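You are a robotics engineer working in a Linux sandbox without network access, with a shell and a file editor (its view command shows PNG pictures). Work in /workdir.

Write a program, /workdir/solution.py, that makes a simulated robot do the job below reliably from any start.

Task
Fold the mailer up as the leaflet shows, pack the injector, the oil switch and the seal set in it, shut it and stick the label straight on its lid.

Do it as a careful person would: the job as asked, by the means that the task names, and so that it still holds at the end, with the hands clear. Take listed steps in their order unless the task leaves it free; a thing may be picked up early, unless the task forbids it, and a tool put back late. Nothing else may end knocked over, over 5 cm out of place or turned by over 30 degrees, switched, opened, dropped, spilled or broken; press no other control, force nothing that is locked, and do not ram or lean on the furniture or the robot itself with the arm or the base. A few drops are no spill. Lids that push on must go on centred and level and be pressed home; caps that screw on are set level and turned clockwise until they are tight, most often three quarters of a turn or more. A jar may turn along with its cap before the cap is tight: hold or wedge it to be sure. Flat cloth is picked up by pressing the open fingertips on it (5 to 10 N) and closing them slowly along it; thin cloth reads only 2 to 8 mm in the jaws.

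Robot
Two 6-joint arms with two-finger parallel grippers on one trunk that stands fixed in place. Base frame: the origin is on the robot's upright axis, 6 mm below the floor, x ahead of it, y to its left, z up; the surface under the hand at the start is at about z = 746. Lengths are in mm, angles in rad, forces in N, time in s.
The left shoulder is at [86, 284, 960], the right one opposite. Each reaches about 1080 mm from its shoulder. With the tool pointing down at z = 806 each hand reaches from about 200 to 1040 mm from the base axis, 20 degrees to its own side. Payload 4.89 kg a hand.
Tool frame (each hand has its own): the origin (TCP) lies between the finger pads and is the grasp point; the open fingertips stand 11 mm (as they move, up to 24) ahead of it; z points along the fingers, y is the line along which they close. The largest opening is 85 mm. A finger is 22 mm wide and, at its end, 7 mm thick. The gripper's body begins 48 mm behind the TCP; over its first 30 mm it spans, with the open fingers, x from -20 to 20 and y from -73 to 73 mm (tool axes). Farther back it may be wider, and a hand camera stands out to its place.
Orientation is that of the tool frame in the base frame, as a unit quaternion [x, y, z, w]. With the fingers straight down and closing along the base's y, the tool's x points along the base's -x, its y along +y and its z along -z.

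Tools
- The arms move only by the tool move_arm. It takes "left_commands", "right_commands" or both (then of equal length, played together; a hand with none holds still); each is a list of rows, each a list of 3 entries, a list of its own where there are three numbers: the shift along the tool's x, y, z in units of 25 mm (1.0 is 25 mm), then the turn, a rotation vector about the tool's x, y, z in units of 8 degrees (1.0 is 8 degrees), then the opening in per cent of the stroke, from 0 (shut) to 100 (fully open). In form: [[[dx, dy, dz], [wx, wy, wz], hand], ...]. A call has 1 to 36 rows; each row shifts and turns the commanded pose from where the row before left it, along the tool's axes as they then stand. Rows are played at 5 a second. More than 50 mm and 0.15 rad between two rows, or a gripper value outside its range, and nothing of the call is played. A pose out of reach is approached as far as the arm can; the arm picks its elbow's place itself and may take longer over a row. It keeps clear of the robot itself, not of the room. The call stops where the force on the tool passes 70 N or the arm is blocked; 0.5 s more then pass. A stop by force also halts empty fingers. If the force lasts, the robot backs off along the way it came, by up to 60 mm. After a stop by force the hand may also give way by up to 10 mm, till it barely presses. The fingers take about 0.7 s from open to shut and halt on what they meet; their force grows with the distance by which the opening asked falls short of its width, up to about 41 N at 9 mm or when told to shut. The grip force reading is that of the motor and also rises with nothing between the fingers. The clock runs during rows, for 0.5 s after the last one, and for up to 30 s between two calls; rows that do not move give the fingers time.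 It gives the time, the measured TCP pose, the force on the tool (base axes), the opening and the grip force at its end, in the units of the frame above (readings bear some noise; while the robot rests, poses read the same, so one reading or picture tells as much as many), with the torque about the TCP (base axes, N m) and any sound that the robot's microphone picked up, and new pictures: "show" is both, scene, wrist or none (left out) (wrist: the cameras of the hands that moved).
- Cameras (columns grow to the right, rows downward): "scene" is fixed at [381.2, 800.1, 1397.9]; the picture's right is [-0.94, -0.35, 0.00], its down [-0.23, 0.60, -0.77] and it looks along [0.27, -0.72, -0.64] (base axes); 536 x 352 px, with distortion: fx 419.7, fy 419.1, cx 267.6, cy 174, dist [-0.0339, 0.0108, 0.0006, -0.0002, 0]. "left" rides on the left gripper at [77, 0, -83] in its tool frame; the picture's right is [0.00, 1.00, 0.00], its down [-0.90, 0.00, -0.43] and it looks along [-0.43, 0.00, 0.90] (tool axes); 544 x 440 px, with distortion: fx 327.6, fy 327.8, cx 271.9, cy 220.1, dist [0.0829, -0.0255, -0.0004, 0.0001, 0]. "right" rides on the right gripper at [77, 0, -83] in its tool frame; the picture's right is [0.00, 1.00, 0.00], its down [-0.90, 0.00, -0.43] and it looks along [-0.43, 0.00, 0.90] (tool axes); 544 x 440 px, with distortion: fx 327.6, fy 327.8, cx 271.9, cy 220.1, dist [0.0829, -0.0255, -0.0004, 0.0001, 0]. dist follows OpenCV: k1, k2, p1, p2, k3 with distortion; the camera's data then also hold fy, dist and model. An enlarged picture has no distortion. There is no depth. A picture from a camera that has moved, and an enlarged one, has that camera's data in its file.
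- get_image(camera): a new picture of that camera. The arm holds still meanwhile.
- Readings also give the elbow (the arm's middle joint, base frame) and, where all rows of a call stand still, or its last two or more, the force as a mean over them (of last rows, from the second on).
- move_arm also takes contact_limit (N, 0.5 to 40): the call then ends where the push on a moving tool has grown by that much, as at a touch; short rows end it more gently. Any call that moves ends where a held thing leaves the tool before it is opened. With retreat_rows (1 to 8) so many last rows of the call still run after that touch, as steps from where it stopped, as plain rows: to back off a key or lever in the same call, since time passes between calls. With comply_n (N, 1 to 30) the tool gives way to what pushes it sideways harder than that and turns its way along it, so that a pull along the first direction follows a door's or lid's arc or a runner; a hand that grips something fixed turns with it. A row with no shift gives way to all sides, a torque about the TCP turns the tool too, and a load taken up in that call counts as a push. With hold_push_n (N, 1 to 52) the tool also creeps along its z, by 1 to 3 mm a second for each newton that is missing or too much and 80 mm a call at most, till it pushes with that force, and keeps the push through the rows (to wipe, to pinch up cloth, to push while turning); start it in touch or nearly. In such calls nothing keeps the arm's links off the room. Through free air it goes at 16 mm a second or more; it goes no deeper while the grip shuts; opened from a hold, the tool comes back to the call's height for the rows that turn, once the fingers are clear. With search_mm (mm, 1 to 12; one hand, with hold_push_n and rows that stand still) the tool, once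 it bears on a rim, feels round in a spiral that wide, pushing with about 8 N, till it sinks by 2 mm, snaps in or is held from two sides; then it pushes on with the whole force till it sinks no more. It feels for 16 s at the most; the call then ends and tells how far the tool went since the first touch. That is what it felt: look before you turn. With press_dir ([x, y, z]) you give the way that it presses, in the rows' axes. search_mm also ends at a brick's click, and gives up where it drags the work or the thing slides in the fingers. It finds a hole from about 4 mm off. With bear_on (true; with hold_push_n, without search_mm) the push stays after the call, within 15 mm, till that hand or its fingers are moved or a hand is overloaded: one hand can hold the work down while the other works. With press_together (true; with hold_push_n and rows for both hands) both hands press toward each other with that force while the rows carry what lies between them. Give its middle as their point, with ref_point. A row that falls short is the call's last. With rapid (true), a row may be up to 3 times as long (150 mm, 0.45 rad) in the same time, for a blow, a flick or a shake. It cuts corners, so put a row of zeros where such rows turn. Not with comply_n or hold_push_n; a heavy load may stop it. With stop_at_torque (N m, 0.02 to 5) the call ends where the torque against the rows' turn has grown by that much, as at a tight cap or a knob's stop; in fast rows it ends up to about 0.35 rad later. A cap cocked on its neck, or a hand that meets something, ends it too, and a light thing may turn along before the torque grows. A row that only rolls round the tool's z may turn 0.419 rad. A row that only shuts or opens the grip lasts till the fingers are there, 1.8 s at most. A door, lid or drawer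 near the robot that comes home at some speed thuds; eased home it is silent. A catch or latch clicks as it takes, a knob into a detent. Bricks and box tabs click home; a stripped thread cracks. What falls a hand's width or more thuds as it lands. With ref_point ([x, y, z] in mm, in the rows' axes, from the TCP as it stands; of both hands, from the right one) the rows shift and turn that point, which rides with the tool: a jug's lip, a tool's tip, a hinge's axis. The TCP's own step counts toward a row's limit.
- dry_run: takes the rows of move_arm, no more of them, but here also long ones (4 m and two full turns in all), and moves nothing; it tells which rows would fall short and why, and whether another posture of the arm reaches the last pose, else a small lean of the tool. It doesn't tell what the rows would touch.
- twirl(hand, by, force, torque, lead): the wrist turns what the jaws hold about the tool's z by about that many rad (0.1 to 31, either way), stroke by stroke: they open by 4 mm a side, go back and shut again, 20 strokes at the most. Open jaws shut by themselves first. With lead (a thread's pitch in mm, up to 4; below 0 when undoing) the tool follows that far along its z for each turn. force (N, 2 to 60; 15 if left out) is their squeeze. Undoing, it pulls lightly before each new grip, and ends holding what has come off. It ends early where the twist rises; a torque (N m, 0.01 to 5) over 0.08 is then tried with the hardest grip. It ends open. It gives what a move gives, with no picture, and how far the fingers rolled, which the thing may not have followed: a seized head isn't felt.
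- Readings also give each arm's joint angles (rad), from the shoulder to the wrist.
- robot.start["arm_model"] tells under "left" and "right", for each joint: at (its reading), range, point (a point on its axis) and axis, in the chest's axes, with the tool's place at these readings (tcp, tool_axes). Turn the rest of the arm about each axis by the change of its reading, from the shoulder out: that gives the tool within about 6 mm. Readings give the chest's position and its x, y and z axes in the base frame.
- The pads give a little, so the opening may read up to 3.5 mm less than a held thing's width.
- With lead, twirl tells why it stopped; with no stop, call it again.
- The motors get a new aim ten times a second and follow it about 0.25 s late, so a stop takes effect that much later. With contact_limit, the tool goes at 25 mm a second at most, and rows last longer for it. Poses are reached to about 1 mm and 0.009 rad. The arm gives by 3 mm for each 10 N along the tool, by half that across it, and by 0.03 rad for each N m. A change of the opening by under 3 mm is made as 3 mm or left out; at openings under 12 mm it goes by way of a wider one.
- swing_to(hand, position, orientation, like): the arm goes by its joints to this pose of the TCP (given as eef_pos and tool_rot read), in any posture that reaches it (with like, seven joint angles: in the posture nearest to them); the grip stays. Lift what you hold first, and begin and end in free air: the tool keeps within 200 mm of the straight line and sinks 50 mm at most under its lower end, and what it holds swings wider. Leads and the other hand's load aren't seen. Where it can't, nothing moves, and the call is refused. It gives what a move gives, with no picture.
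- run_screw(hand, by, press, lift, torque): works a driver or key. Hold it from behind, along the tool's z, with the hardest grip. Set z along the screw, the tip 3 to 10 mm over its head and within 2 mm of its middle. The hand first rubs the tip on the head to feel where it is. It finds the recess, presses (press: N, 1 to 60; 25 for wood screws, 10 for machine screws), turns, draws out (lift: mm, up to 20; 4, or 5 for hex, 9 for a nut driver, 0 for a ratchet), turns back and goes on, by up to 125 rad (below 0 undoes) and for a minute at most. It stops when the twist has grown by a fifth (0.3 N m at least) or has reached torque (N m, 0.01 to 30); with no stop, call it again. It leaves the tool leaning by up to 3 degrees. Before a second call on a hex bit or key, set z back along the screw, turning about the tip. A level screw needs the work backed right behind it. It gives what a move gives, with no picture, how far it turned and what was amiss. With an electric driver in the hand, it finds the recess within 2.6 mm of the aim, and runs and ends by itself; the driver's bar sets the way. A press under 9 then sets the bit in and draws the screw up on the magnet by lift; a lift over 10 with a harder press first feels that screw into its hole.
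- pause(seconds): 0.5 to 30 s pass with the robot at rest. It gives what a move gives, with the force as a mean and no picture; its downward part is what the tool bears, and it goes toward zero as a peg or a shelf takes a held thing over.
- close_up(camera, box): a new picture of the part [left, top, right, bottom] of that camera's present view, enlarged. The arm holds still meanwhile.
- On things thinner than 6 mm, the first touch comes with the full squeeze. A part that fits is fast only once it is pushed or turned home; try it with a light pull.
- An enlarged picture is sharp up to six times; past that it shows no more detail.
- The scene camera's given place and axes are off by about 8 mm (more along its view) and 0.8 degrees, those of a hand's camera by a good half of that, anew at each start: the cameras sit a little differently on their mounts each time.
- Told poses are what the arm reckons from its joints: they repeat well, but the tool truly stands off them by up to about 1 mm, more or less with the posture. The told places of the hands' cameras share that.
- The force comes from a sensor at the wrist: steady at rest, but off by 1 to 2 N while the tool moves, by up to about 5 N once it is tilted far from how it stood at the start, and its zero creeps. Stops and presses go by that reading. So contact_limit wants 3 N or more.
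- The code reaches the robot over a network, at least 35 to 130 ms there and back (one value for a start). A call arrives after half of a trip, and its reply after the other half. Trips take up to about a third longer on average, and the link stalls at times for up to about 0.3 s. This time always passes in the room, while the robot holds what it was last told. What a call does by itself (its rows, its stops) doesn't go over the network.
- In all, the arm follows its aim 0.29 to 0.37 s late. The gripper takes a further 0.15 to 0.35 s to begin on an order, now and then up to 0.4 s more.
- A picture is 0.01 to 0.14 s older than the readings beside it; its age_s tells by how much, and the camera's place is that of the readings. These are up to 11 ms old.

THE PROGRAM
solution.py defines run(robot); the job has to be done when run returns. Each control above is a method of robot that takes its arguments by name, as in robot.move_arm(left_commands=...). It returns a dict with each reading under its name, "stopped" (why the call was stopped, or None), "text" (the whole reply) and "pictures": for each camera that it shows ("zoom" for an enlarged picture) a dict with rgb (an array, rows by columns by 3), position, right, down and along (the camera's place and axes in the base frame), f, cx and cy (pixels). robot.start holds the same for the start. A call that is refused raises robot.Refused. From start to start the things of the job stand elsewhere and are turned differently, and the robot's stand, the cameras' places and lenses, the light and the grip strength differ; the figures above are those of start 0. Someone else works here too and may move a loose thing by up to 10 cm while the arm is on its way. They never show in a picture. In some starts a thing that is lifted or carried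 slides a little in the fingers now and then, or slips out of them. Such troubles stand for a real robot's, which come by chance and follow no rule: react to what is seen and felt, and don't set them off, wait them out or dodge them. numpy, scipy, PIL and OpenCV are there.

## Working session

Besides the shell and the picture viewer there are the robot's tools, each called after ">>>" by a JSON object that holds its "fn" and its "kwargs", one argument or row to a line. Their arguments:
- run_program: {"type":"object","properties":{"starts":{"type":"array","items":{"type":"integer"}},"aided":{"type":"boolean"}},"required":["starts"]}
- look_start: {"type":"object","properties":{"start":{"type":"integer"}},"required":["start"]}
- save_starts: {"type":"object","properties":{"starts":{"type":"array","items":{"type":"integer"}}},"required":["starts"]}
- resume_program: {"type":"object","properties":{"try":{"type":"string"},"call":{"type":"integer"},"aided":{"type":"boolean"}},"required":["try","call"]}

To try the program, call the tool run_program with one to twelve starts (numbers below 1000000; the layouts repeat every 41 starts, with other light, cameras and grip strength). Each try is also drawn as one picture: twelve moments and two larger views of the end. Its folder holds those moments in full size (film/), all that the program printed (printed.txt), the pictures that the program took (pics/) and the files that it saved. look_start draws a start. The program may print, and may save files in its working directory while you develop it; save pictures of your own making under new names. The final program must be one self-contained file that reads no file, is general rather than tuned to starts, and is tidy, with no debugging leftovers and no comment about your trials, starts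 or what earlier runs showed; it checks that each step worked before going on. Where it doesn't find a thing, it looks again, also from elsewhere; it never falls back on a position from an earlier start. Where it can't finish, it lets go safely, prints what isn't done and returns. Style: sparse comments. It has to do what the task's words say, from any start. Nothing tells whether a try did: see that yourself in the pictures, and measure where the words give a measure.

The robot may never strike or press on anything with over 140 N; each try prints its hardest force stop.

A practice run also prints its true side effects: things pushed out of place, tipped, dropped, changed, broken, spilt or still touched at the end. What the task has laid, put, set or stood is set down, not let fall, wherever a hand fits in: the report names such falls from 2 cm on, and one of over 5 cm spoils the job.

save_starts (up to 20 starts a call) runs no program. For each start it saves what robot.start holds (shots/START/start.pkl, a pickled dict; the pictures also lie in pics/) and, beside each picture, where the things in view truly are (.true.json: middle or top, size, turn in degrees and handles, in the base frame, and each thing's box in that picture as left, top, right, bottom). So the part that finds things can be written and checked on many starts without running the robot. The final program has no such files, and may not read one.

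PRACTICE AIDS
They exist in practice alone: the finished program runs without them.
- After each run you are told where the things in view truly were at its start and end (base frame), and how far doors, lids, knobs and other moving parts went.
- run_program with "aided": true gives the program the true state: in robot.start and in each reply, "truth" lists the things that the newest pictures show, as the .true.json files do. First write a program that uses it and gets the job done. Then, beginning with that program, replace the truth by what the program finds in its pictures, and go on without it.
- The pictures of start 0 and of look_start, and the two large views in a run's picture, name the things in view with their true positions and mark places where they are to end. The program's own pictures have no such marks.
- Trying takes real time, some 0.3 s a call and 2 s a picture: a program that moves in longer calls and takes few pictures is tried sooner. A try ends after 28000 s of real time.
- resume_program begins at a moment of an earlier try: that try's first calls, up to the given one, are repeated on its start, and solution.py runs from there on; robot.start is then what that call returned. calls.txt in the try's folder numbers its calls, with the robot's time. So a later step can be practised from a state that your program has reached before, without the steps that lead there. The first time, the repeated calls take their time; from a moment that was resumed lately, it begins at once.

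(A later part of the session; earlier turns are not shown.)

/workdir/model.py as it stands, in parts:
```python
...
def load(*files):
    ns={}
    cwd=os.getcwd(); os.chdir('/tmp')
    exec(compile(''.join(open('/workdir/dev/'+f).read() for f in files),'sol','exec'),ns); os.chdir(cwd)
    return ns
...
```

>>> {"fn": "run_program", "kwargs": {
  "starts": [418,435,436,437,438,439,440,441,442]
}}

```text
start 418: the program ran to its end; ended at 690 s after 303 calls; force stops 0; side effects: none; picture: runs/079_start418/film.png
truly, at the start (base frame, mm): mailer middle [593.0, -180.0, 743.0], turned -74.0 degrees; injector middle [882.0, 191.0, 752.0], turned -109.0 degrees; mailer inside top [596.0, -178.0, 744.0], turned -74.0 degrees; oil switch middle [778.0, 124.0, 757.0], turned 135.0 degrees; seal set middle [602.0, 176.0, 752.0], turned 76.0 degrees; label middle [800.0, -409.0, 816.0], turned -131.0 degrees; mailer right front ear middle [541.0, -327.0, 743.0], turned to -0.0 degrees (shut 90.0, open 0.0); mailer right outer wall middle [630.0, -308.0, 743.0], turned to 0.0 degrees (shut 90.0, open 0.0); mailer front wall middle [504.0, -205.0, 743.0], turned to 0.0 degrees (shut 90.0, open 0.0); mailer right wall top middle [640.0, -341.0, 743.0], turned to 0.0 degrees (shut 90.0, open 0.0); mailer right inner wall middle [649.0, -373.0, 743.0], turned to 0.0 degrees (shut 90.0, open 0.0); mailer right back ear middle [715.0, -276.0, 743.0], turned to 0.0 degrees (shut 90.0, open 0.0); mailer back wall middle [681.0, -154.0, 743.0], turned to -0.0 degrees (shut 90.0, open 0.0); mailer left front ear middle [470.0, -83.0, 743.0], turned to -0.0 degrees (shut 90.0, open 0.0); mailer left inner wall middle [536.0, 13.0, 743.0], turned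 to 0.0 degrees (shut 90.0, open 0.0); mailer left back ear middle [644.0, -32.0, 743.0], turned to 0.0 degrees (shut 90.0, open 0.0)
truly, at the end (base frame, mm): label middle [620.0, -67.0, 803.0], turned -95.0 degrees; mailer right wall top middle [612.0, -144.0, 804.0], turned to 87.3 degrees (shut 90.0, open 0.0); mailer left wall top middle [630.0, 55.0, 804.0], turned to 94.3 degrees (shut 90.0, open 0.0); mailer right lid wing middle [614.0, -136.0, 779.0], turned to 91.7 degrees (shut 90.0, open 0.0); mailer left lid wing middle [629.0, 46.0, 779.0], turned to 93.9 degrees (shut 90.0, open 0.0); mailer right outer wall middle [612.0, -148.0, 774.0], turned to 89.6 degrees (shut 90.0, open 0.0); mailer left outer wall middle [630.0, 59.0, 774.0], turned to 89.6 degrees (shut 90.0, open 0.0); mailer right inner wall middle [613.0, -141.0, 774.0], turned to 92.0 degrees (shut 90.0, open 0.0); mailer left inner wall middle [629.0, 51.0, 773.0], turned to 85.0 degrees (shut 90.0, open 0.0); mailer lid middle [622.0, -45.0, 801.0], turned to 91.5 degrees (shut 90.0, open 0.0); mailer front wall middle [559.0, -39.0, 773.0], turned to 89.5 degrees (shut 90.0, open 0.0); mailer tuck flap middle [563.0, -39.0, 772.0], turned to 88.1 degrees (shut 90.0, open 0.0); mailer back wall middle [682.0, -50.0, 773.0], turned to 90.7 degrees (shut 90.0, open 0.0); label feeder middle [828.0, -433.0, 779.0], turned -131.0 degrees
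truly, parts that move: mailer right front ear turns from 90 (shut) to 0 (open) degrees: -0 at the start, -23.1 to 151.5 on the way, 89.5 at the end; mailer right outer wall turns from 90 (shut) to 0 (open) degrees: 0 at the start, 0 to 90.4 on the way, 89.6 at the end; mailer front wall turns from 90 (shut) to 0 (open) degrees: 0 at the start, -0.1 to 144.6 on the way, 89.5 at the end; mailer right wall top turns from 90 (shut) to 0 (open) degrees: 0 at the start, -0.5 to 93.3 on the way, 87.3 at the end; mailer right inner wall turns from 90 (shut) to 0 (open) degrees: 0 at the start, 0 to 121.9 on the way, 92 at the end; mailer right back ear turns from 90 (shut) to 0 (open) degrees: 0 at the start, -20.5 to 152.7 on the way, 89.5 at the end; mailer back wall turns from 90 (shut) to 0 (open) degrees: -0 at the start, -0.6 to 145.1 on the way, 90.7 at the end; mailer left front ear turns from 90 (shut) to 0 (open) degrees: -0 at the start, -23.1 to 155.1 on the way, 89.5 at the end
The mailer is folded, packed, shut and labelled.

start 435: the program ran to its end; ended at 744 s after 321 calls; force stops 0; side effects: none; picture: runs/079_start435/film.png
truly, at the start (base frame, mm): mailer middle [721.0, -147.0, 744.0], turned 106.0 degrees; injector middle [697.0, 264.0, 753.0], turned -167.0 degrees; mailer inside top [717.0, -148.0, 745.0], turned 106.0 degrees; oil switch middle [740.0, 386.0, 758.0], turned -171.0 degrees; seal set middle [834.0, 282.0, 753.0], turned -133.0 degrees; label middle [907.0, -316.0, 817.0], turned -126.0 degrees; mailer right inner wall middle [665.0, 47.0, 744.0], turned to 0.0 degrees (shut 90.0, open 0.0); mailer right wall top middle [674.0, 15.0, 744.0], turned to 0.0 degrees (shut 90.0, open 0.0); mailer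 lid middle [546.0, -198.0, 744.0], turned to -0.0 degrees (shut 90.0, open 0.0); mailer tuck flap middle [462.0, -222.0, 744.0], turned to -0.0 degrees (shut 90.0, open 0.0); mailer right lid wing middle [513.0, -88.0, 744.0], turned to 0.0 degrees (shut 90.0, open 0.0); mailer back wall middle [632.0, -172.0, 744.0], turned to -0.0 degrees (shut 90.0, open 0.0); mailer left lid wing middle [577.0, -308.0, 744.0], turned to 0.0 degrees (shut 90.0, open 0.0); mailer right outer wall middle [683.0, -18.0, 744.0], turned to 0.0 degrees (shut 90.0, open 0.0); mailer right back ear middle [598.0, -50.0, 744.0], turned to 0.0 degrees (shut 90.0, open 0.0); mailer left back ear middle [669.0, -294.0, 744.0], turned to 0.0 degrees (shut 90.0, open 0.0)
truly, at the end (base frame, mm): label middle [629.0, -49.0, 804.0], turned -91.0 degrees; mailer right wall top middle [626.0, -129.0, 805.0], turned to 87.8 degrees (shut 90.0, open 0.0); mailer left wall top middle [627.0, 72.0, 805.0], turned to 93.3 degrees (shut 90.0, open 0.0); mailer right lid wing middle [626.0, -120.0, 780.0], turned to 92.6 degrees (shut 90.0, open 0.0); mailer left lid wing middle [627.0, 62.0, 780.0], turned to 93.5 degrees (shut 90.0, open 0.0); mailer right outer wall middle [626.0, -132.0, 774.0], turned to 89.6 degrees (shut 90.0, open 0.0); mailer left outer wall middle [627.0, 75.0, 774.0], turned to 89.6 degrees (shut 90.0, open 0.0); mailer right inner wall middle [626.0, -125.0, 775.0], turned to 91.6 degrees (shut 90.0, open 0.0); mailer left inner wall middle [627.0, 68.0, 774.0], turned to 86.1 degrees (shut 90.0, open 0.0); mailer lid middle [627.0, -29.0, 802.0], turned to 91.5 degrees (shut 90.0, open 0.0); mailer front wall middle [565.0, -28.0, 774.0], turned to 89.4 degrees (shut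 90.0, open 0.0); mailer tuck flap middle [568.0, -28.0, 773.0], turned to 88.1 degrees (shut 90.0, open 0.0); mailer back wall middle [688.0, -29.0, 774.0], turned to 90.7 degrees (shut 90.0, open 0.0); label feeder middle [937.0, -338.0, 780.0], turned -126.0 degrees
truly, parts that move: mailer right inner wall turns from 90 (shut) to 0 (open) degrees: 0 at the start, 0 to 120.1 on the way, 91.6 at the end; mailer right wall top turns from 90 (shut) to 0 (open) degrees: 0 at the start, -0.5 to 93.1 on the way, 87.8 at the end; mailer lid turns from 90 (shut) to 0 (open) degrees: -0 at the start, -2.7 to 91.5 on the way, 91.5 at the end; mailer tuck flap turns from 90 (shut) to 0 (open) degrees: -0 at the start, -0 to 117.6 on the way, 88.1 at the end; mailer right lid wing turns from 90 (shut) to 0 (open) degrees: 0 at the start, 0 to 156.9 on the way, 92.6 at the end; mailer back wall turns from 90 (shut) to 0 (open) degrees: -0 at the start, -0.6 to 143.3 on the way, 90.7 at the end; mailer left lid wing turns from 90 (shut) to 0 (open) degrees: 0 at the start, -0.1 to 158.5 on the way, 93.5 at the end; mailer right outer wall turns from 90 (shut) to 0 (open) degrees: 0 at the start, -0.7 to 90.4 on the way, 89.6 at the end
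The mailer is folded, packed, shut and labelled.

start 436: the program ran to its end; ended at 710 s after 315 calls; force stops 0; side effects: none; picture: runs/079_start436/film.png
truly, at the start (base frame, mm): mailer middle [657.0, -31.0, 747.0], turned 133.0 degrees; injector middle [799.0, 291.0, 757.0], turned -172.0 degrees; mailer inside top [654.0, -33.0, 749.0], turned 133.0 degrees; oil switch middle [559.0, 369.0, 762.0], turned 84.0 degrees; seal set middle [599.0, 279.0, 757.0], turned -131.0 degrees; label middle [667.0, -337.0, 821.0], turned -91.0 degrees; mailer lid middle [523.0, -155.0, 747.0], turned to -0.0 degrees (shut 90.0, open 0.0); mailer back wall middle [589.0, -94.0, 747.0], turned to -0.0 degrees (shut 90.0, open 0.0); mailer tuck flap middle [460.0, -215.0, 747.0], turned to -0.0 degrees (shut 90.0, open 0.0); mailer left lid wing middle [601.0, -240.0, 747.0], turned to 0.0 degrees (shut 90.0, open 0.0); mailer right lid wing middle [444.0, -72.0, 747.0], turned to 0.0 degrees (shut 90.0, open 0.0); mailer left back ear middle [677.0, -186.0, 747.0], turned to 0.0 degrees (shut 90.0, open 0.0); mailer right back ear middle [503.0, 0.0, 747.0], turned to 0.0 degrees (shut 90.0, open 0.0); mailer right inner wall middle [519.0, 116.0, 747.0], turned to 0.0 degrees (shut 90.0, open 0.0); mailer left outer wall middle [748.0, -129.0, 747.0], turned to 0.0 degrees (shut 90.0, open 0.0); mailer right front ear middle [636.0, 124.0, 747.0], turned to -0.0 degrees (shut 90.0, open 0.0)
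truly, at the end (base frame, mm): label middle [628.0, -60.0, 808.0], turned -91.0 degrees; mailer right wall top middle [621.0, -138.0, 808.0], turned to 87.5 degrees (shut 90.0, open 0.0); mailer left wall top middle [626.0, 62.0, 808.0], turned to 93.8 degrees (shut 90.0, open 0.0); mailer left lid wing middle [627.0, 53.0, 783.0], turned to 92.4 degrees (shut 90.0, open 0.0); mailer right lid wing middle [622.0, -129.0, 783.0], turned to 91.9 degrees (shut 90.0, open 0.0); mailer left outer wall middle [627.0, 66.0, 778.0], turned to 89.6 degrees (shut 90.0, open 0.0); mailer right outer wall middle [621.0, -141.0, 778.0], turned to 89.6 degrees (shut 90.0, open 0.0); mailer right inner wall middle [621.0, -134.0, 778.0], turned to 91.8 degrees (shut 90.0, open 0.0); mailer left inner wall middle [626.0, 58.0, 778.0], turned to 85.5 degrees (shut 90.0, open 0.0); mailer lid middle [625.0, -38.0, 806.0], turned to 91.5 degrees (shut 90.0, open 0.0); label feeder middle [704.0, -338.0, 783.0], turned -91.0 degrees; mailer front wall middle [562.0, -36.0, 777.0], turned to 89.4 degrees (shut 90.0, open 0.0); mailer tuck flap middle [565.0, -36.0, 776.0], turned to 88.1 degrees (shut 90.0, open 0.0); mailer back wall middle [685.0, -40.0, 778.0], turned to 90.7 degrees (shut 90.0, open 0.0)
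truly, parts that move: mailer lid turns from 90 (shut) to 0 (open) degrees: -0 at the start, -3 to 91.5 on the way, 91.5 at the end; mailer back wall turns from 90 (shut) to 0 (open) degrees: -0 at the start, -0.9 to 145 on the way, 90.7 at the end; mailer tuck flap turns from 90 (shut) to 0 (open) degrees: -0 at the start, -0 to 116.9 on the way, 88.1 at the end; mailer left lid wing turns from 90 (shut) to 0 (open) degrees: 0 at the start, -0.3 to 156.8 on the way, 92.4 at the end; mailer right lid wing turns from 90 (shut) to 0 (open) degrees: 0 at the start, 0 to 156.2 on the way, 91.9 at the end; mailer left back ear turns from 90 (shut) to 0 (open) degrees: 0 at the start, -20.3 to 154.5 on the way, 89.6 at the end; mailer right back ear turns from 90 (shut) to 0 (open) degrees: 0 at the start, -20.3 to 150.8 on the way, 89.5 at the end; mailer right inner wall turns from 90 (shut) to 0 (open) degrees: 0 at the start, 0 to 119.9 on the way, 91.8 at the end
The mailer is folded, packed, shut and labelled.

start 437: the program ran to its end; ended at 722 s after 335 calls; force stops 0; side effects: none; picture: runs/079_start437/film.png
truly, at the start (base frame, mm): mailer middle [745.0, 158.0, 742.0], turned -84.0 degrees; injector middle [956.0, 549.0, 752.0], turned 146.0 degrees; mailer inside top [749.0, 159.0, 744.0], turned -84.0 degrees; oil switch middle [946.0, 392.0, 757.0], turned 94.0 degrees; seal set middle [707.0, 469.0, 752.0], turned -134.0 degrees; label middle [934.0, -92.0, 816.0], turned -59.0 degrees; mailer left front ear middle [641.0, 276.0, 742.0], turned to -0.0 degrees (shut 90.0, open 0.0); mailer left inner wall middle [724.0, 359.0, 742.0], turned to 0.0 degrees (shut 90.0, open 0.0); mailer left wall top middle [727.0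, 325.0, 742.0], turned to 0.0 degrees (shut 90.0, open 0.0); mailer right front ear middle [668.0, 22.0, 742.0], turned to -0.0 degrees (shut 90.0, open 0.0); mailer left outer wall middle [731.0, 292.0, 742.0], turned to 0.0 degrees (shut 90.0, open 0.0); mailer right inner wall middle [766.0, -42.0, 742.0], turned to 0.0 degrees (shut 90.0, open 0.0); mailer right wall top middle [762.0, -9.0, 742.0], turned to 0.0 degrees (shut 90.0, open 0.0); mailer right outer wall middle [759.0, 25.0, 742.0], turned to 0.0 degrees (shut 90.0, open 0.0); mailer front wall middle [653.0, 149.0, 742.0], turned to 0.0 degrees (shut 90.0, open 0.0); mailer left back ear middle [822.0, 295.0, 742.0], turned to 0.0 degrees (shut 90.0, open 0.0)
truly, at the end (base frame, mm): label middle [674.0, 63.0, 803.0], turned -86.0 degrees; mailer left wall top middle [663.0, 183.0, 803.0], turned to 94.0 degrees (shut 90.0, open 0.0); mailer right wall top middle [678.0, -17.0, 803.0], turned to 84.2 degrees (shut 90.0, open 0.0); mailer left lid wing middle [664.0, 174.0, 778.0], turned to 93.6 degrees (shut 90.0, open 0.0); mailer right lid wing middle [678.0, -8.0, 778.0], turned to 91.0 degrees (shut 90.0, open 0.0); mailer left outer wall middle [662.0, 187.0, 773.0], turned to 89.6 degrees (shut 90.0, open 0.0); mailer right outer wall middle [678.0, -20.0, 773.0], turned to 89.6 degrees (shut 90.0, open 0.0); mailer right inner wall middle [678.0, -13.0, 774.0], turned to 95.0 degrees (shut 90.0, open 0.0); mailer left inner wall middle [663.0, 179.0, 773.0], turned to 85.3 degrees (shut 90.0, open 0.0); mailer lid middle [671.0, 83.0, 801.0], turned to 91.5 degrees (shut 90.0, open 0.0); mailer front wall middle [609.0, 79.0, 772.0], turned to 89.5 degrees (shut 90.0, open 0.0); mailer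 tuck flap middle [612.0, 79.0, 771.0], turned to 88.1 degrees (shut 90.0, open 0.0); mailer back wall middle [731.0, 88.0, 773.0], turned to 90.7 degrees (shut 90.0, open 0.0); label feeder middle [965.0, -73.0, 778.0], turned -59.0 degrees
truly, parts that move: mailer left front ear turns from 90 (shut) to 0 (open) degrees: -0 at the start, -24.1 to 154.1 on the way, 89.5 at the end; mailer left inner wall turns from 90 (shut) to 0 (open) degrees: 0 at the start, 0 to 109.8 on the way, 85.3 at the end; mailer left wall top turns from 90 (shut) to 0 (open) degrees: 0 at the start, 0 to 99.1 on the way, 94 at the end; mailer right front ear turns from 90 (shut) to 0 (open) degrees: -0 at the start, -24.1 to 151.1 on the way, 89.5 at the end; mailer left outer wall turns from 90 (shut) to 0 (open) degrees: 0 at the start, 0 to 90.3 on the way, 89.6 at the end; mailer right inner wall turns from 90 (shut) to 0 (open) degrees: 0 at the start, 0 to 118.7 on the way, 95 at the end; mailer right wall top turns from 90 (shut) to 0 (open) degrees: 0 at the start, -0.5 to 92.3 on the way, 84.2 at the end; mailer right outer wall turns from 90 (shut) to 0 (open) degrees: 0 at the start, 0 to 90.4 on the way, 89.6 at the end
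The mailer is folded, packed, shut and labelled.

start 438: the program ran to its end; ended at 681 s after 304 calls; force stops 0; side effects: none; picture: runs/079_start438/film.png
truly, at the start (base frame, mm): mailer middle [579.0, -95.0, 732.0], turned -95.0 degrees; injector middle [585.0, 312.0, 742.0], turned -103.0 degrees; mailer inside top [583.0, -95.0, 734.0], turned -95.0 degrees; oil switch middle [636.0, 201.0, 747.0], turned 62.0 degrees; seal set middle [714.0, 105.0, 742.0], turned -12.0 degrees; label middle [756.0, -391.0, 806.0], turned -73.0 degrees; mailer left inner wall middle [596.0, 106.0, 732.0], turned to 0.0 degrees (shut 90.0, open 0.0); mailer left wall top middle [593.0, 72.0, 732.0], turned to 0.0 degrees (shut 90.0, open 0.0); mailer left outer wall middle [590.0, 39.0, 732.0], turned to 0.0 degrees (shut 90.0, open 0.0); mailer right front ear middle [478.0, -214.0, 732.0], turned to -0.0 degrees (shut 90.0, open 0.0); mailer right wall top middle [565.0, -262.0, 732.0], turned to 0.0 degrees (shut 90.0, open 0.0); mailer right outer wall middle [568.0, -228.0, 732.0], turned to 0.0 degrees (shut 90.0, open 0.0); mailer left back ear middle [680.0, 25.0, 732.0], turned to 0.0 degrees (shut 90.0, open 0.0); mailer right inner wall middle [563.0, -295.0, 732.0], turned to 0.0 degrees (shut 90.0, open 0.0); mailer left front ear middle [499.0, 40.0, 732.0], turned to -0.0 degrees (shut 90.0, open 0.0); mailer right back ear middle [659.0, -229.0, 732.0], turned to 0.0 degrees (shut 90.0, open 0.0)
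truly, at the end (base frame, mm): label middle [625.0, -58.0, 793.0], turned -93.0 degrees; mailer right wall top middle [617.0, -138.0, 794.0], turned to 87.7 degrees (shut 90.0, open 0.0); mailer left wall top middle [627.0, 62.0, 793.0], turned to 93.8 degrees (shut 90.0, open 0.0); mailer right lid wing middle [618.0, -129.0, 769.0], turned to 92.0 degrees (shut 90.0, open 0.0); mailer left lid wing middle [627.0, 53.0, 769.0], turned to 93.6 degrees (shut 90.0, open 0.0); mailer right outer wall middle [617.0, -141.0, 763.0], turned to 89.6 degrees (shut 90.0, open 0.0); mailer left outer wall middle [627.0, 66.0, 763.0], turned to 89.6 degrees (shut 90.0, open 0.0); mailer right inner wall middle [617.0, -134.0, 764.0], turned to 91.6 degrees (shut 90.0, open 0.0); mailer left inner wall middle [626.0, 58.0, 763.0], turned to 85.5 degrees (shut 90.0, open 0.0); mailer lid middle [622.0, -38.0, 791.0], turned to 91.5 degrees (shut 90.0, open 0.0); mailer front wall middle [560.0, -35.0, 763.0], turned to 89.4 degrees (shut 90.0, open 0.0); mailer tuck flap middle [563.0, -35.0, 762.0], turned to 88.1 degrees (shut 90.0, open 0.0); mailer back wall middle [683.0, -41.0, 763.0], turned to 90.7 degrees (shut 90.0, open 0.0); label feeder middle [792.0, -381.0, 768.0], turned -73.0 degrees
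truly, parts that move: mailer left inner wall turns from 90 (shut) to 0 (open) degrees: 0 at the start, 0 to 110.4 on the way, 85.5 at the end; mailer left wall top turns from 90 (shut) to 0 (open) degrees: 0 at the start, 0 to 98.6 on the way, 93.8 at the end; mailer left outer wall turns from 90 (shut) to 0 (open) degrees: 0 at the start, 0 to 90.4 on the way, 89.6 at the end; mailer right front ear turns from 90 (shut) to 0 (open) degrees: -0 at the start, -26.7 to 153.4 on the way, 89.5 at the end; mailer right wall top turns from 90 (shut) to 0 (open) degrees: 0 at the start, -0.6 to 94 on the way, 87.7 at the end; mailer right outer wall turns from 90 (shut) to 0 (open) degrees: 0 at the start, 0 to 90.4 on the way, 89.6 at the end; mailer left back ear turns from 90 (shut) to 0 (open) degrees: 0 at the start, -23.8 to 154.4 on the way, 89.6 at the end; mailer right inner wall turns from 90 (shut) to 0 (open) degrees: 0 at the start, 0 to 121 on the way, 91.6 at the end
The mailer is folded, packed, shut and labelled.

start 439: the program ran to its end; ended at 742 s after 335 calls; force stops 0; side effects: none; picture: runs/079_start439/film.png
truly, at the start (base frame, mm): mailer middle [575.0, 103.0, 737.0], turned -90.0 degrees; injector middle [675.0, 445.0, 746.0], turned -59.0 degrees; mailer inside top [579.0, 103.0, 738.0], turned -90.0 degrees; oil switch middle [860.0, 371.0, 751.0], turned -142.0 degrees; seal set middle [507.0, 425.0, 746.0], turned -21.0 degrees; label middle [851.0, -211.0, 810.0], turned -103.0 degrees; mailer right wall top middle [576.0, -65.0, 737.0], turned to 0.0 degrees (shut 90.0, open 0.0); mailer right outer wall middle [576.0, -31.0, 737.0], turned to 0.0 degrees (shut 90.0, open 0.0); mailer right inner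 wall middle [577.0, -98.0, 737.0], turned to 0.0 degrees (shut 90.0, open 0.0); mailer right front ear middle [485.0, -25.0, 737.0], turned to -0.0 degrees (shut 90.0, open 0.0); mailer right back ear middle [667.0, -24.0, 737.0], turned to 0.0 degrees (shut 90.0, open 0.0); mailer front wall middle [483.0, 102.0, 737.0], turned to 0.0 degrees (shut 90.0, open 0.0); mailer back wall middle [667.0, 104.0, 737.0], turned to -0.0 degrees (shut 90.0, open 0.0); mailer right lid wing middle [760.0, -10.0, 737.0], turned to 0.0 degrees (shut 90.0, open 0.0); mailer left inner wall middle [574.0, 304.0, 737.0], turned to 0.0 degrees (shut 90.0, open 0.0); mailer left wall top middle [574.0, 271.0, 737.0], turned to 0.0 degrees (shut 90.0, open 0.0)
truly, at the end (base frame, mm): label middle [627.0, -13.0, 797.0], turned -84.0 degrees; mailer left wall top middle [611.0, 108.0, 797.0], turned to 93.7 degrees (shut 90.0, open 0.0); mailer right wall top middle [633.0, -91.0, 798.0], turned to 85.9 degrees (shut 90.0, open 0.0); mailer left lid wing middle [613.0, 99.0, 773.0], turned to 91.9 degrees (shut 90.0, open 0.0); mailer right lid wing middle [633.0, -82.0, 773.0], turned to 91.9 degrees (shut 90.0, open 0.0); mailer left outer wall middle [611.0, 111.0, 767.0], turned to 89.6 degrees (shut 90.0, open 0.0); mailer right outer wall middle [634.0, -95.0, 767.0], turned to 89.6 degrees (shut 90.0, open 0.0); mailer right inner wall middle [633.0, -88.0, 768.0], turned to 93.4 degrees (shut 90.0, open 0.0); mailer left inner wall middle [612.0, 104.0, 767.0], turned to 85.7 degrees (shut 90.0, open 0.0); mailer lid middle [623.0, 8.0, 795.0], turned to 91.5 degrees (shut 90.0, open 0.0); mailer front wall middle [561.0, 2.0, 767.0], turned to 89.5 degrees (shut 90.0, open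 0.0); mailer tuck flap middle [564.0, 2.0, 766.0], turned to 88.1 degrees (shut 90.0, open 0.0); mailer back wall middle [683.0, 15.0, 767.0], turned to 90.7 degrees (shut 90.0, open 0.0); label feeder middle [887.0, -219.0, 773.0], turned -103.0 degrees
truly, parts that move: mailer right wall top turns from 90 (shut) to 0 (open) degrees: 0 at the start, -0.5 to 93.9 on the way, 85.9 at the end; mailer right outer wall turns from 90 (shut) to 0 (open) degrees: 0 at the start, -0.1 to 90.4 on the way, 89.6 at the end; mailer right inner wall turns from 90 (shut) to 0 (open) degrees: 0 at the start, 0 to 120.2 on the way, 93.4 at the end; mailer right front ear turns from 90 (shut) to 0 (open) degrees: -0 at the start, -25.3 to 152.1 on the way, 89.5 at the end; mailer right back ear turns from 90 (shut) to 0 (open) degrees: 0 at the start, -24.2 to 152.2 on the way, 89.6 at the end; mailer front wall turns from 90 (shut) to 0 (open) degrees: 0 at the start, -0.2 to 145.4 on the way, 89.5 at the end; mailer back wall turns from 90 (shut) to 0 (open) degrees: -0 at the start, -0.7 to 146.4 on the way, 90.7 at the end; mailer right lid wing turns from 90 (shut) to 0 (open) degrees: 0 at the start, 0 to 156.1 on the way, 91.9 at the end
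The mailer is folded, packed, shut and labelled.

start 440: the program ran to its end; ended at 631 s after 277 calls; force stops 0; side effects: none; picture: runs/079_start440/film.png
truly, at the start (base frame, mm): mailer middle [572.0, 107.0, 741.0], turned -113.0 degrees; injector middle [665.0, 444.0, 750.0], turned 143.0 degrees; mailer inside top [576.0, 105.0, 742.0], turned -113.0 degrees; oil switch middle [504.0, 522.0, 755.0], turned -89.0 degrees; seal set middle [542.0, 418.0, 750.0], turned 47.0 degrees; label middle [793.0, -182.0, 814.0], turned -104.0 degrees; mailer right outer wall middle [520.0, -17.0, 741.0], turned to 0.0 degrees (shut 90.0, open 0.0); mailer right back ear middle [606.0, -46.0, 741.0], turned to 0.0 degrees (shut 90.0, open 0.0); mailer right wall top middle [507.0, -48.0, 741.0], turned to 0.0 degrees (shut 90.0, open 0.0); mailer right inner wall middle [494.0, -79.0, 741.0], turned to 0.0 degrees (shut 90.0, open 0.0); mailer right front ear middle [439.0, 25.0, 741.0], turned to -0.0 degrees (shut 90.0, open 0.0); mailer right lid wing middle [697.0, -70.0, 741.0], turned to 0.0 degrees (shut 90.0, open 0.0); mailer back wall middle [657.0, 71.0, 741.0], turned to -0.0 degrees (shut 90.0, open 0.0); mailer lid middle [740.0, 36.0, 741.0], turned to -0.0 degrees (shut 90.0, open 0.0); mailer front wall middle [488.0, 142.0, 741.0], turned to 0.0 degrees (shut 90.0, open 0.0); mailer left inner wall middle [650.0, 292.0, 741.0], turned to 0.0 degrees (shut 90.0, open 0.0)
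truly, at the end (base frame, mm): label middle [620.0, 89.0, 801.0], turned -85.0 degrees; mailer right wall top middle [624.0, 11.0, 802.0], turned to 88.1 degrees (shut 90.0, open 0.0); mailer left wall top middle [608.0, 211.0, 802.0], turned to 94.1 degrees (shut 90.0, open 0.0); mailer right lid wing middle [624.0, 20.0, 777.0], turned to 91.8 degrees (shut 90.0, open 0.0); mailer left lid wing middle [609.0, 201.0, 777.0], turned to 93.3 degrees (shut 90.0, open 0.0); mailer right outer wall middle [624.0, 8.0, 772.0], turned to 89.6 degrees (shut 90.0, open 0.0); mailer left outer wall middle [608.0, 214.0, 772.0], turned to 89.6 degrees (shut 90.0, open 0.0); mailer right inner wall middle [624.0, 15.0, 772.0], turned to 91.2 degrees (shut 90.0, open 0.0); mailer left inner wall middle [608.0, 207.0, 771.0], turned to 85.3 degrees (shut 90.0, open 0.0); mailer lid middle [617.0, 111.0, 799.0], turned to 91.5 degrees (shut 90.0, open 0.0); mailer front wall middle [554.0, 106.0, 771.0], turned to 89.4 degrees (shut 90.0, open 0.0); mailer tuck flap middle [558.0, 106.0, 770.0], turned to 88.1 degrees (shut 90.0, open 0.0); mailer back wall middle [677.0, 116.0, 771.0], turned to 90.7 degrees (shut 90.0, open 0.0); label feeder middle [829.0, -190.0, 777.0], turned -104.0 degrees
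truly, parts that move: mailer right outer wall turns from 90 (shut) to 0 (open) degrees: 0 at the start, -0.1 to 90.4 on the way, 89.6 at the end; mailer right back ear turns from 90 (shut) to 0 (open) degrees: 0 at the start, -19.5 to 152 on the way, 89.5 at the end; mailer right wall top turns from 90 (shut) to 0 (open) degrees: 0 at the start, -0.5 to 94.1 on the way, 88.1 at the end; mailer right inner wall turns from 90 (shut) to 0 (open) degrees: 0 at the start, 0 to 120.9 on the way, 91.2 at the end; mailer right front ear turns from 90 (shut) to 0 (open) degrees: -0 at the start, -23.7 to 151.9 on the way, 89.5 at the end; mailer right lid wing turns from 90 (shut) to 0 (open) degrees: 0 at the start, 0 to 155.8 on the way, 91.8 at the end; mailer back wall turns from 90 (shut) to 0 (open) degrees: -0 at the start, -0.7 to 144.7 on the way, 90.7 at the end; mailer lid turns from 90 (shut) to 0 (open) degrees: -0 at the start, -2.4 to 91.5 on the way, 91.5 at the end
The mailer is folded, packed, shut and labelled.

start 441: the program ran to its end; ended at 647 s after 280 calls; force stops 0; side effects: none; picture: runs/079_start441/film.png
truly, at the start (base frame, mm): mailer middle [693.0, 138.0, 742.0], turned -75.0 degrees; injector middle [842.0, 542.0, 752.0], turned 91.0 degrees; mailer inside top [697.0, 139.0, 744.0], turned -75.0 degrees; oil switch middle [755.0, 573.0, 757.0], turned -101.0 degrees; seal set middle [648.0, 499.0, 752.0], turned 30.0 degrees; label middle [932.0, -107.0, 816.0], turned -89.0 degrees; mailer right front ear middle [638.0, -8.0, 742.0], turned to -0.0 degrees (shut 90.0, open 0.0); mailer front wall middle [604.0, 114.0, 742.0], turned to 0.0 degrees (shut 90.0, open 0.0); mailer right outer wall middle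 [728.0, 9.0, 742.0], turned to 0.0 degrees (shut 90.0, open 0.0); mailer right wall top middle [736.0, -24.0, 742.0], turned to 0.0 degrees (shut 90.0, open 0.0); mailer right inner wall middle [745.0, -56.0, 742.0], turned to 0.0 degrees (shut 90.0, open 0.0); mailer right back ear middle [813.0, 39.0, 742.0], turned to 0.0 degrees (shut 90.0, open 0.0); mailer left inner wall middle [640.0, 333.0, 742.0], turned to 0.0 degrees (shut 90.0, open 0.0); mailer left front ear middle [572.0, 238.0, 742.0], turned to -0.0 degrees (shut 90.0, open 0.0); mailer left wall top middle [649.0, 300.0, 742.0], turned to 0.0 degrees (shut 90.0, open 0.0); mailer back wall middle [782.0, 162.0, 742.0], turned to -0.0 degrees (shut 90.0, open 0.0)
truly, at the end (base frame, mm): label middle [659.0, 34.0, 803.0], turned -83.0 degrees; mailer right wall top middle [666.0, -45.0, 803.0], turned to 86.0 degrees (shut 90.0, open 0.0); mailer left wall top middle [642.0, 154.0, 803.0], turned to 93.7 degrees (shut 90.0, open 0.0); mailer right lid wing middle [666.0, -36.0, 778.0], turned to 92.2 degrees (shut 90.0, open 0.0); mailer left lid wing middle [644.0, 144.0, 778.0], turned to 93.2 degrees (shut 90.0, open 0.0); mailer right outer wall middle [667.0, -49.0, 773.0], turned to 89.6 degrees (shut 90.0, open 0.0); mailer left outer wall middle [641.0, 157.0, 773.0], turned to 89.6 degrees (shut 90.0, open 0.0); mailer right inner wall middle [666.0, -42.0, 774.0], turned to 93.3 degrees (shut 90.0, open 0.0); mailer left inner wall middle [642.0, 150.0, 773.0], turned to 85.7 degrees (shut 90.0, open 0.0); mailer lid middle [655.0, 54.0, 801.0], turned to 91.5 degrees (shut 90.0, open 0.0); mailer front wall middle [593.0, 47.0, 772.0], turned to 89.5 degrees (shut 90.0, open 0.0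); mailer tuck flap middle [596.0, 47.0, 771.0], turned to 88.1 degrees (shut 90.0, open 0.0); mailer back wall middle [715.0, 62.0, 773.0], turned to 90.7 degrees (shut 90.0, open 0.0); label feeder middle [969.0, -106.0, 778.0], turned -89.0 degrees
truly, parts that move: mailer right front ear turns from 90 (shut) to 0 (open) degrees: -0 at the start, -19.1 to 153.7 on the way, 89.5 at the end; mailer front wall turns from 90 (shut) to 0 (open) degrees: 0 at the start, -0.3 to 143.2 on the way, 89.5 at the end; mailer right outer wall turns from 90 (shut) to 0 (open) degrees: 0 at the start, -0.1 to 90.5 on the way, 89.6 at the end; mailer right wall top turns from 90 (shut) to 0 (open) degrees: 0 at the start, -0.5 to 92.1 on the way, 86 at the end; mailer right inner wall turns from 90 (shut) to 0 (open) degrees: 0 at the start, 0 to 120.3 on the way, 93.3 at the end; mailer right back ear turns from 90 (shut) to 0 (open) degrees: 0 at the start, -25.2 to 153.1 on the way, 89.6 at the end; mailer left inner wall turns from 90 (shut) to 0 (open) degrees: 0 at the start, 0 to 110.3 on the way, 85.7 at the end; mailer left front ear turns from 90 (shut) to 0 (open) degrees: -0 at the start, -19.1 to 155.8 on the way, 89.5 at the end
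The mailer is folded, packed, shut and labelled.

start 442: the program ran to its end; ended at 646 s after 277 calls; force stops 0; side effects: none; picture: runs/079_start442/film.png
truly, at the start (base frame, mm): mailer middle [776.0, 158.0, 741.0], turned -174.0 degrees; injector middle [795.0, 477.0, 750.0], turned 83.0 degrees; mailer inside top [777.0, 154.0, 742.0], turned -174.0 degrees; oil switch middle [830.0, 348.0, 755.0], turned -132.0 degrees; seal set middle [584.0, 407.0, 750.0], turned -138.0 degrees; label middle [836.0, -275.0, 814.0], turned -84.0 degrees; mailer right lid wing middle [681.0, -36.0, 741.0], turned to 0.0 degrees (shut 90.0, open 0.0); mailer right front ear middle [640.0, 235.0, 741.0], turned to -0.0 degrees (shut 90.0, open 0.0); mailer right back ear middle [659.0, 55.0, 741.0], turned to 0.0 degrees (shut 90.0, open 0.0); mailer right inner wall middle [576.0, 138.0, 741.0], turned to 0.0 degrees (shut 90.0, open 0.0); mailer tuck flap middle [804.0, -110.0, 741.0], turned to -0.0 degrees (shut 90.0, open 0.0); mailer right wall top middle [609.0, 141.0, 741.0], turned to 0.0 degrees (shut 90.0, open 0.0); mailer front wall middle [767.0, 249.0, 741.0], turned to 0.0 degrees (shut 90.0, open 0.0); mailer lid middle [795.0, -23.0, 741.0], turned to -0.0 degrees (shut 90.0, open 0.0); mailer right outer wall middle [643.0, 144.0, 741.0], turned to 0.0 degrees (shut 90.0, open 0.0); mailer back wall middle [786.0, 66.0, 741.0], turned to -0.0 degrees (shut 90.0, open 0.0)
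truly, at the end (base frame, mm): label middle [638.0, -25.0, 801.0], turned -85.0 degrees; mailer right wall top middle [643.0, -105.0, 802.0], turned to 86.4 degrees (shut 90.0, open 0.0); mailer left wall top middle [625.0, 94.0, 802.0], turned to 93.7 degrees (shut 90.0, open 0.0); mailer right lid wing middle [643.0, -96.0, 777.0], turned to 92.8 degrees (shut 90.0, open 0.0); mailer right outer wall middle [644.0, -108.0, 772.0], turned to 89.6 degrees (shut 90.0, open 0.0); mailer left lid wing middle [626.0, 85.0, 777.0], turned to 92.3 degrees (shut 90.0, open 0.0); mailer right inner wall middle [643.0, -101.0, 772.0], turned to 92.9 degrees (shut 90.0, open 0.0); mailer left outer wall middle [624.0, 98.0, 772.0], turned to 89.6 degrees (shut 90.0, open 0.0); mailer left inner wall middle [625.0, 91.0, 771.0], turned to 85.6 degrees (shut 90.0, open 0.0); mailer lid middle [635.0, -5.0, 799.0], turned to 91.5 degrees (shut 90.0, open 0.0); mailer front wall middle [572.0, -11.0, 771.0], turned to 89.5 degrees (shut 90.0, open 0.0); mailer tuck flap middle [576.0, -11.0, 770.0], turned to 88.1 degrees (shut 90.0, open 0.0); mailer back wall middle [695.0, 0.0, 771.0], turned to 90.7 degrees (shut 90.0, open 0.0); label feeder middle [873.0, -272.0, 777.0], turned -84.0 degrees
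truly, parts that move: mailer right lid wing turns from 90 (shut) to 0 (open) degrees: 0 at the start, 0 to 157.5 on the way, 92.8 at the end; mailer right front ear turns from 90 (shut) to 0 (open) degrees: -0 at the start, -21.4 to 152 on the way, 89.5 at the end; mailer right back ear turns from 90 (shut) to 0 (open) degrees: 0 at the start, -22.9 to 152 on the way, 89.5 at the end; mailer right inner wall turns from 90 (shut) to 0 (open) degrees: 0 at the start, 0 to 120.5 on the way, 92.9 at the end; mailer tuck flap turns from 90 (shut) to 0 (open) degrees: -0 at the start, -0 to 117.2 on the way, 88.1 at the end; mailer right wall top turns from 90 (shut) to 0 (open) degrees: 0 at the start, -0.5 to 91.9 on the way, 86.4 at the end; mailer front wall turns from 90 (shut) to 0 (open) degrees: 0 at the start, -0.2 to 144 on the way, 89.5 at the end; mailer lid turns from 90 (shut) to 0 (open) degrees: -0 at the start, -3.1 to 91.5 on the way, 91.5 at the end
The mailer is folded, packed, shut and labelled.
```

```bash
cd /workdir && ls runs/078_start430/pics | head -8; ls runs/078_start430/pics | wc -l; f=$(ls runs/078_start430/pics/*.json | sed -n 5p); echo $f; cat $f | head -c 700; echo; cat ends.py
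```

```text
000_left.json
000_left.png
000_right.json
000_right.png
000_scene.json
000_scene.png
002_right.json
002_right.png
144
runs/078_start430/pics/003_left.json
{"position": [471.5, 270.9, 1272.8], "right": [-0.0005, 1.0, -0.0041], "down": [0.904, 0.0022, 0.4274], "along": [0.4275, -0.0035, -0.904], "f": 327.6, "cx": 271.9, "cy": 220.1, "fy": 327.8, "dist": [0.0829, -0.0255, -0.0004, 0.0001, 0], "model": "radial", "age_s": 0.078}
"""ends.py RUN: per start, the packed box before shutting and the finished box, from the program's own pictures"""
import sys,glob,cv2,numpy as np
tiles=[]
for d in sorted(glob.glob('/workdir/runs/%s_*'%sys.argv[1]),key=lambda d:int(d.split('start')[1])):
    fs=sorted(glob.glob(d+'/pics/*_right.png'))
    def packed(f):
        im=cv2.imread(f)[60:260,140:420].astype('f4')+8
        b,g,r=np.log(im).transpose(2,0,1)
        return min((b-np.maximum(g,r)>.25).sum(),(g-np.maximum(b,r)>.15).sum(),(r-np.maximum(g,b)>.7).sum())>60
    f=[f for f in fs[-20:-3] if packed(f)] or fs[-1:]
    t=np.hstack([cv2.resize(cv2.imread(x)[40:260,130:440][::-1,::-1],None,fx=1.3,fy=1.3,interpolation=cv2.INTER_CUBIC) for x in (f[-1],fs[-1])])
    cv2.putText(t,d.split('_')[1],(5,20),0,.7,(0,255,255),2); tiles.append(t)
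if len(tiles)%2: tiles.append(tiles[0]*0)
cv2.imwrite('/tmp/a.png',np.vstack([np.hstack(tiles[i:i+2]) for i in range(0,len(tiles),2)]))
```

```bash
cd /workdir
cat > seeks.py <<'E'
"""seeks.py RUN...: late overview pictures (a carton was searched for again)"""
import sys,glob,json,numpy as np
for r in sys.argv[1:]:
  for d in sorted(glob.glob('/workdir/runs/%s_*'%r)):
    T={int(l.split()[0]):l.split()[1] for l in open(d+'/calls.txt')}
    fs=sorted(glob.glob(d+'/pics/*_left.json'))
    P=[(int(f.split('/')[-1][:3]),np.array(json.load(open(f))['position'])) for f in fs]
    ref=[p for n,p in P if n==3][0]
    late=[(n,T[n]) for n,p in P if n>3 and np.linalg.norm(p-ref)<6]
    if late: print(d.split('/')[-1],late)
E
python3 seeks.py 077 078 079; python3 ends.py 079
```

```text
077_start411 [(61, '109.1')]
077_start416 [(243, '550.0')]
077_start417 [(53, '115.3')]
077_start421 [(207, '466.4')]
078_start430 [(84, '162.7')]
078_start432 [(183, '402.4')]
078_start433 [(39, '56.8')]
079_start435 [(41, '79.8'), (211, '486.4')]
079_start436 [(205, '454.9')]
079_start437 [(205, '437.1')]
079_start439 [(185, '412.8'), (251, '526.0')]
```

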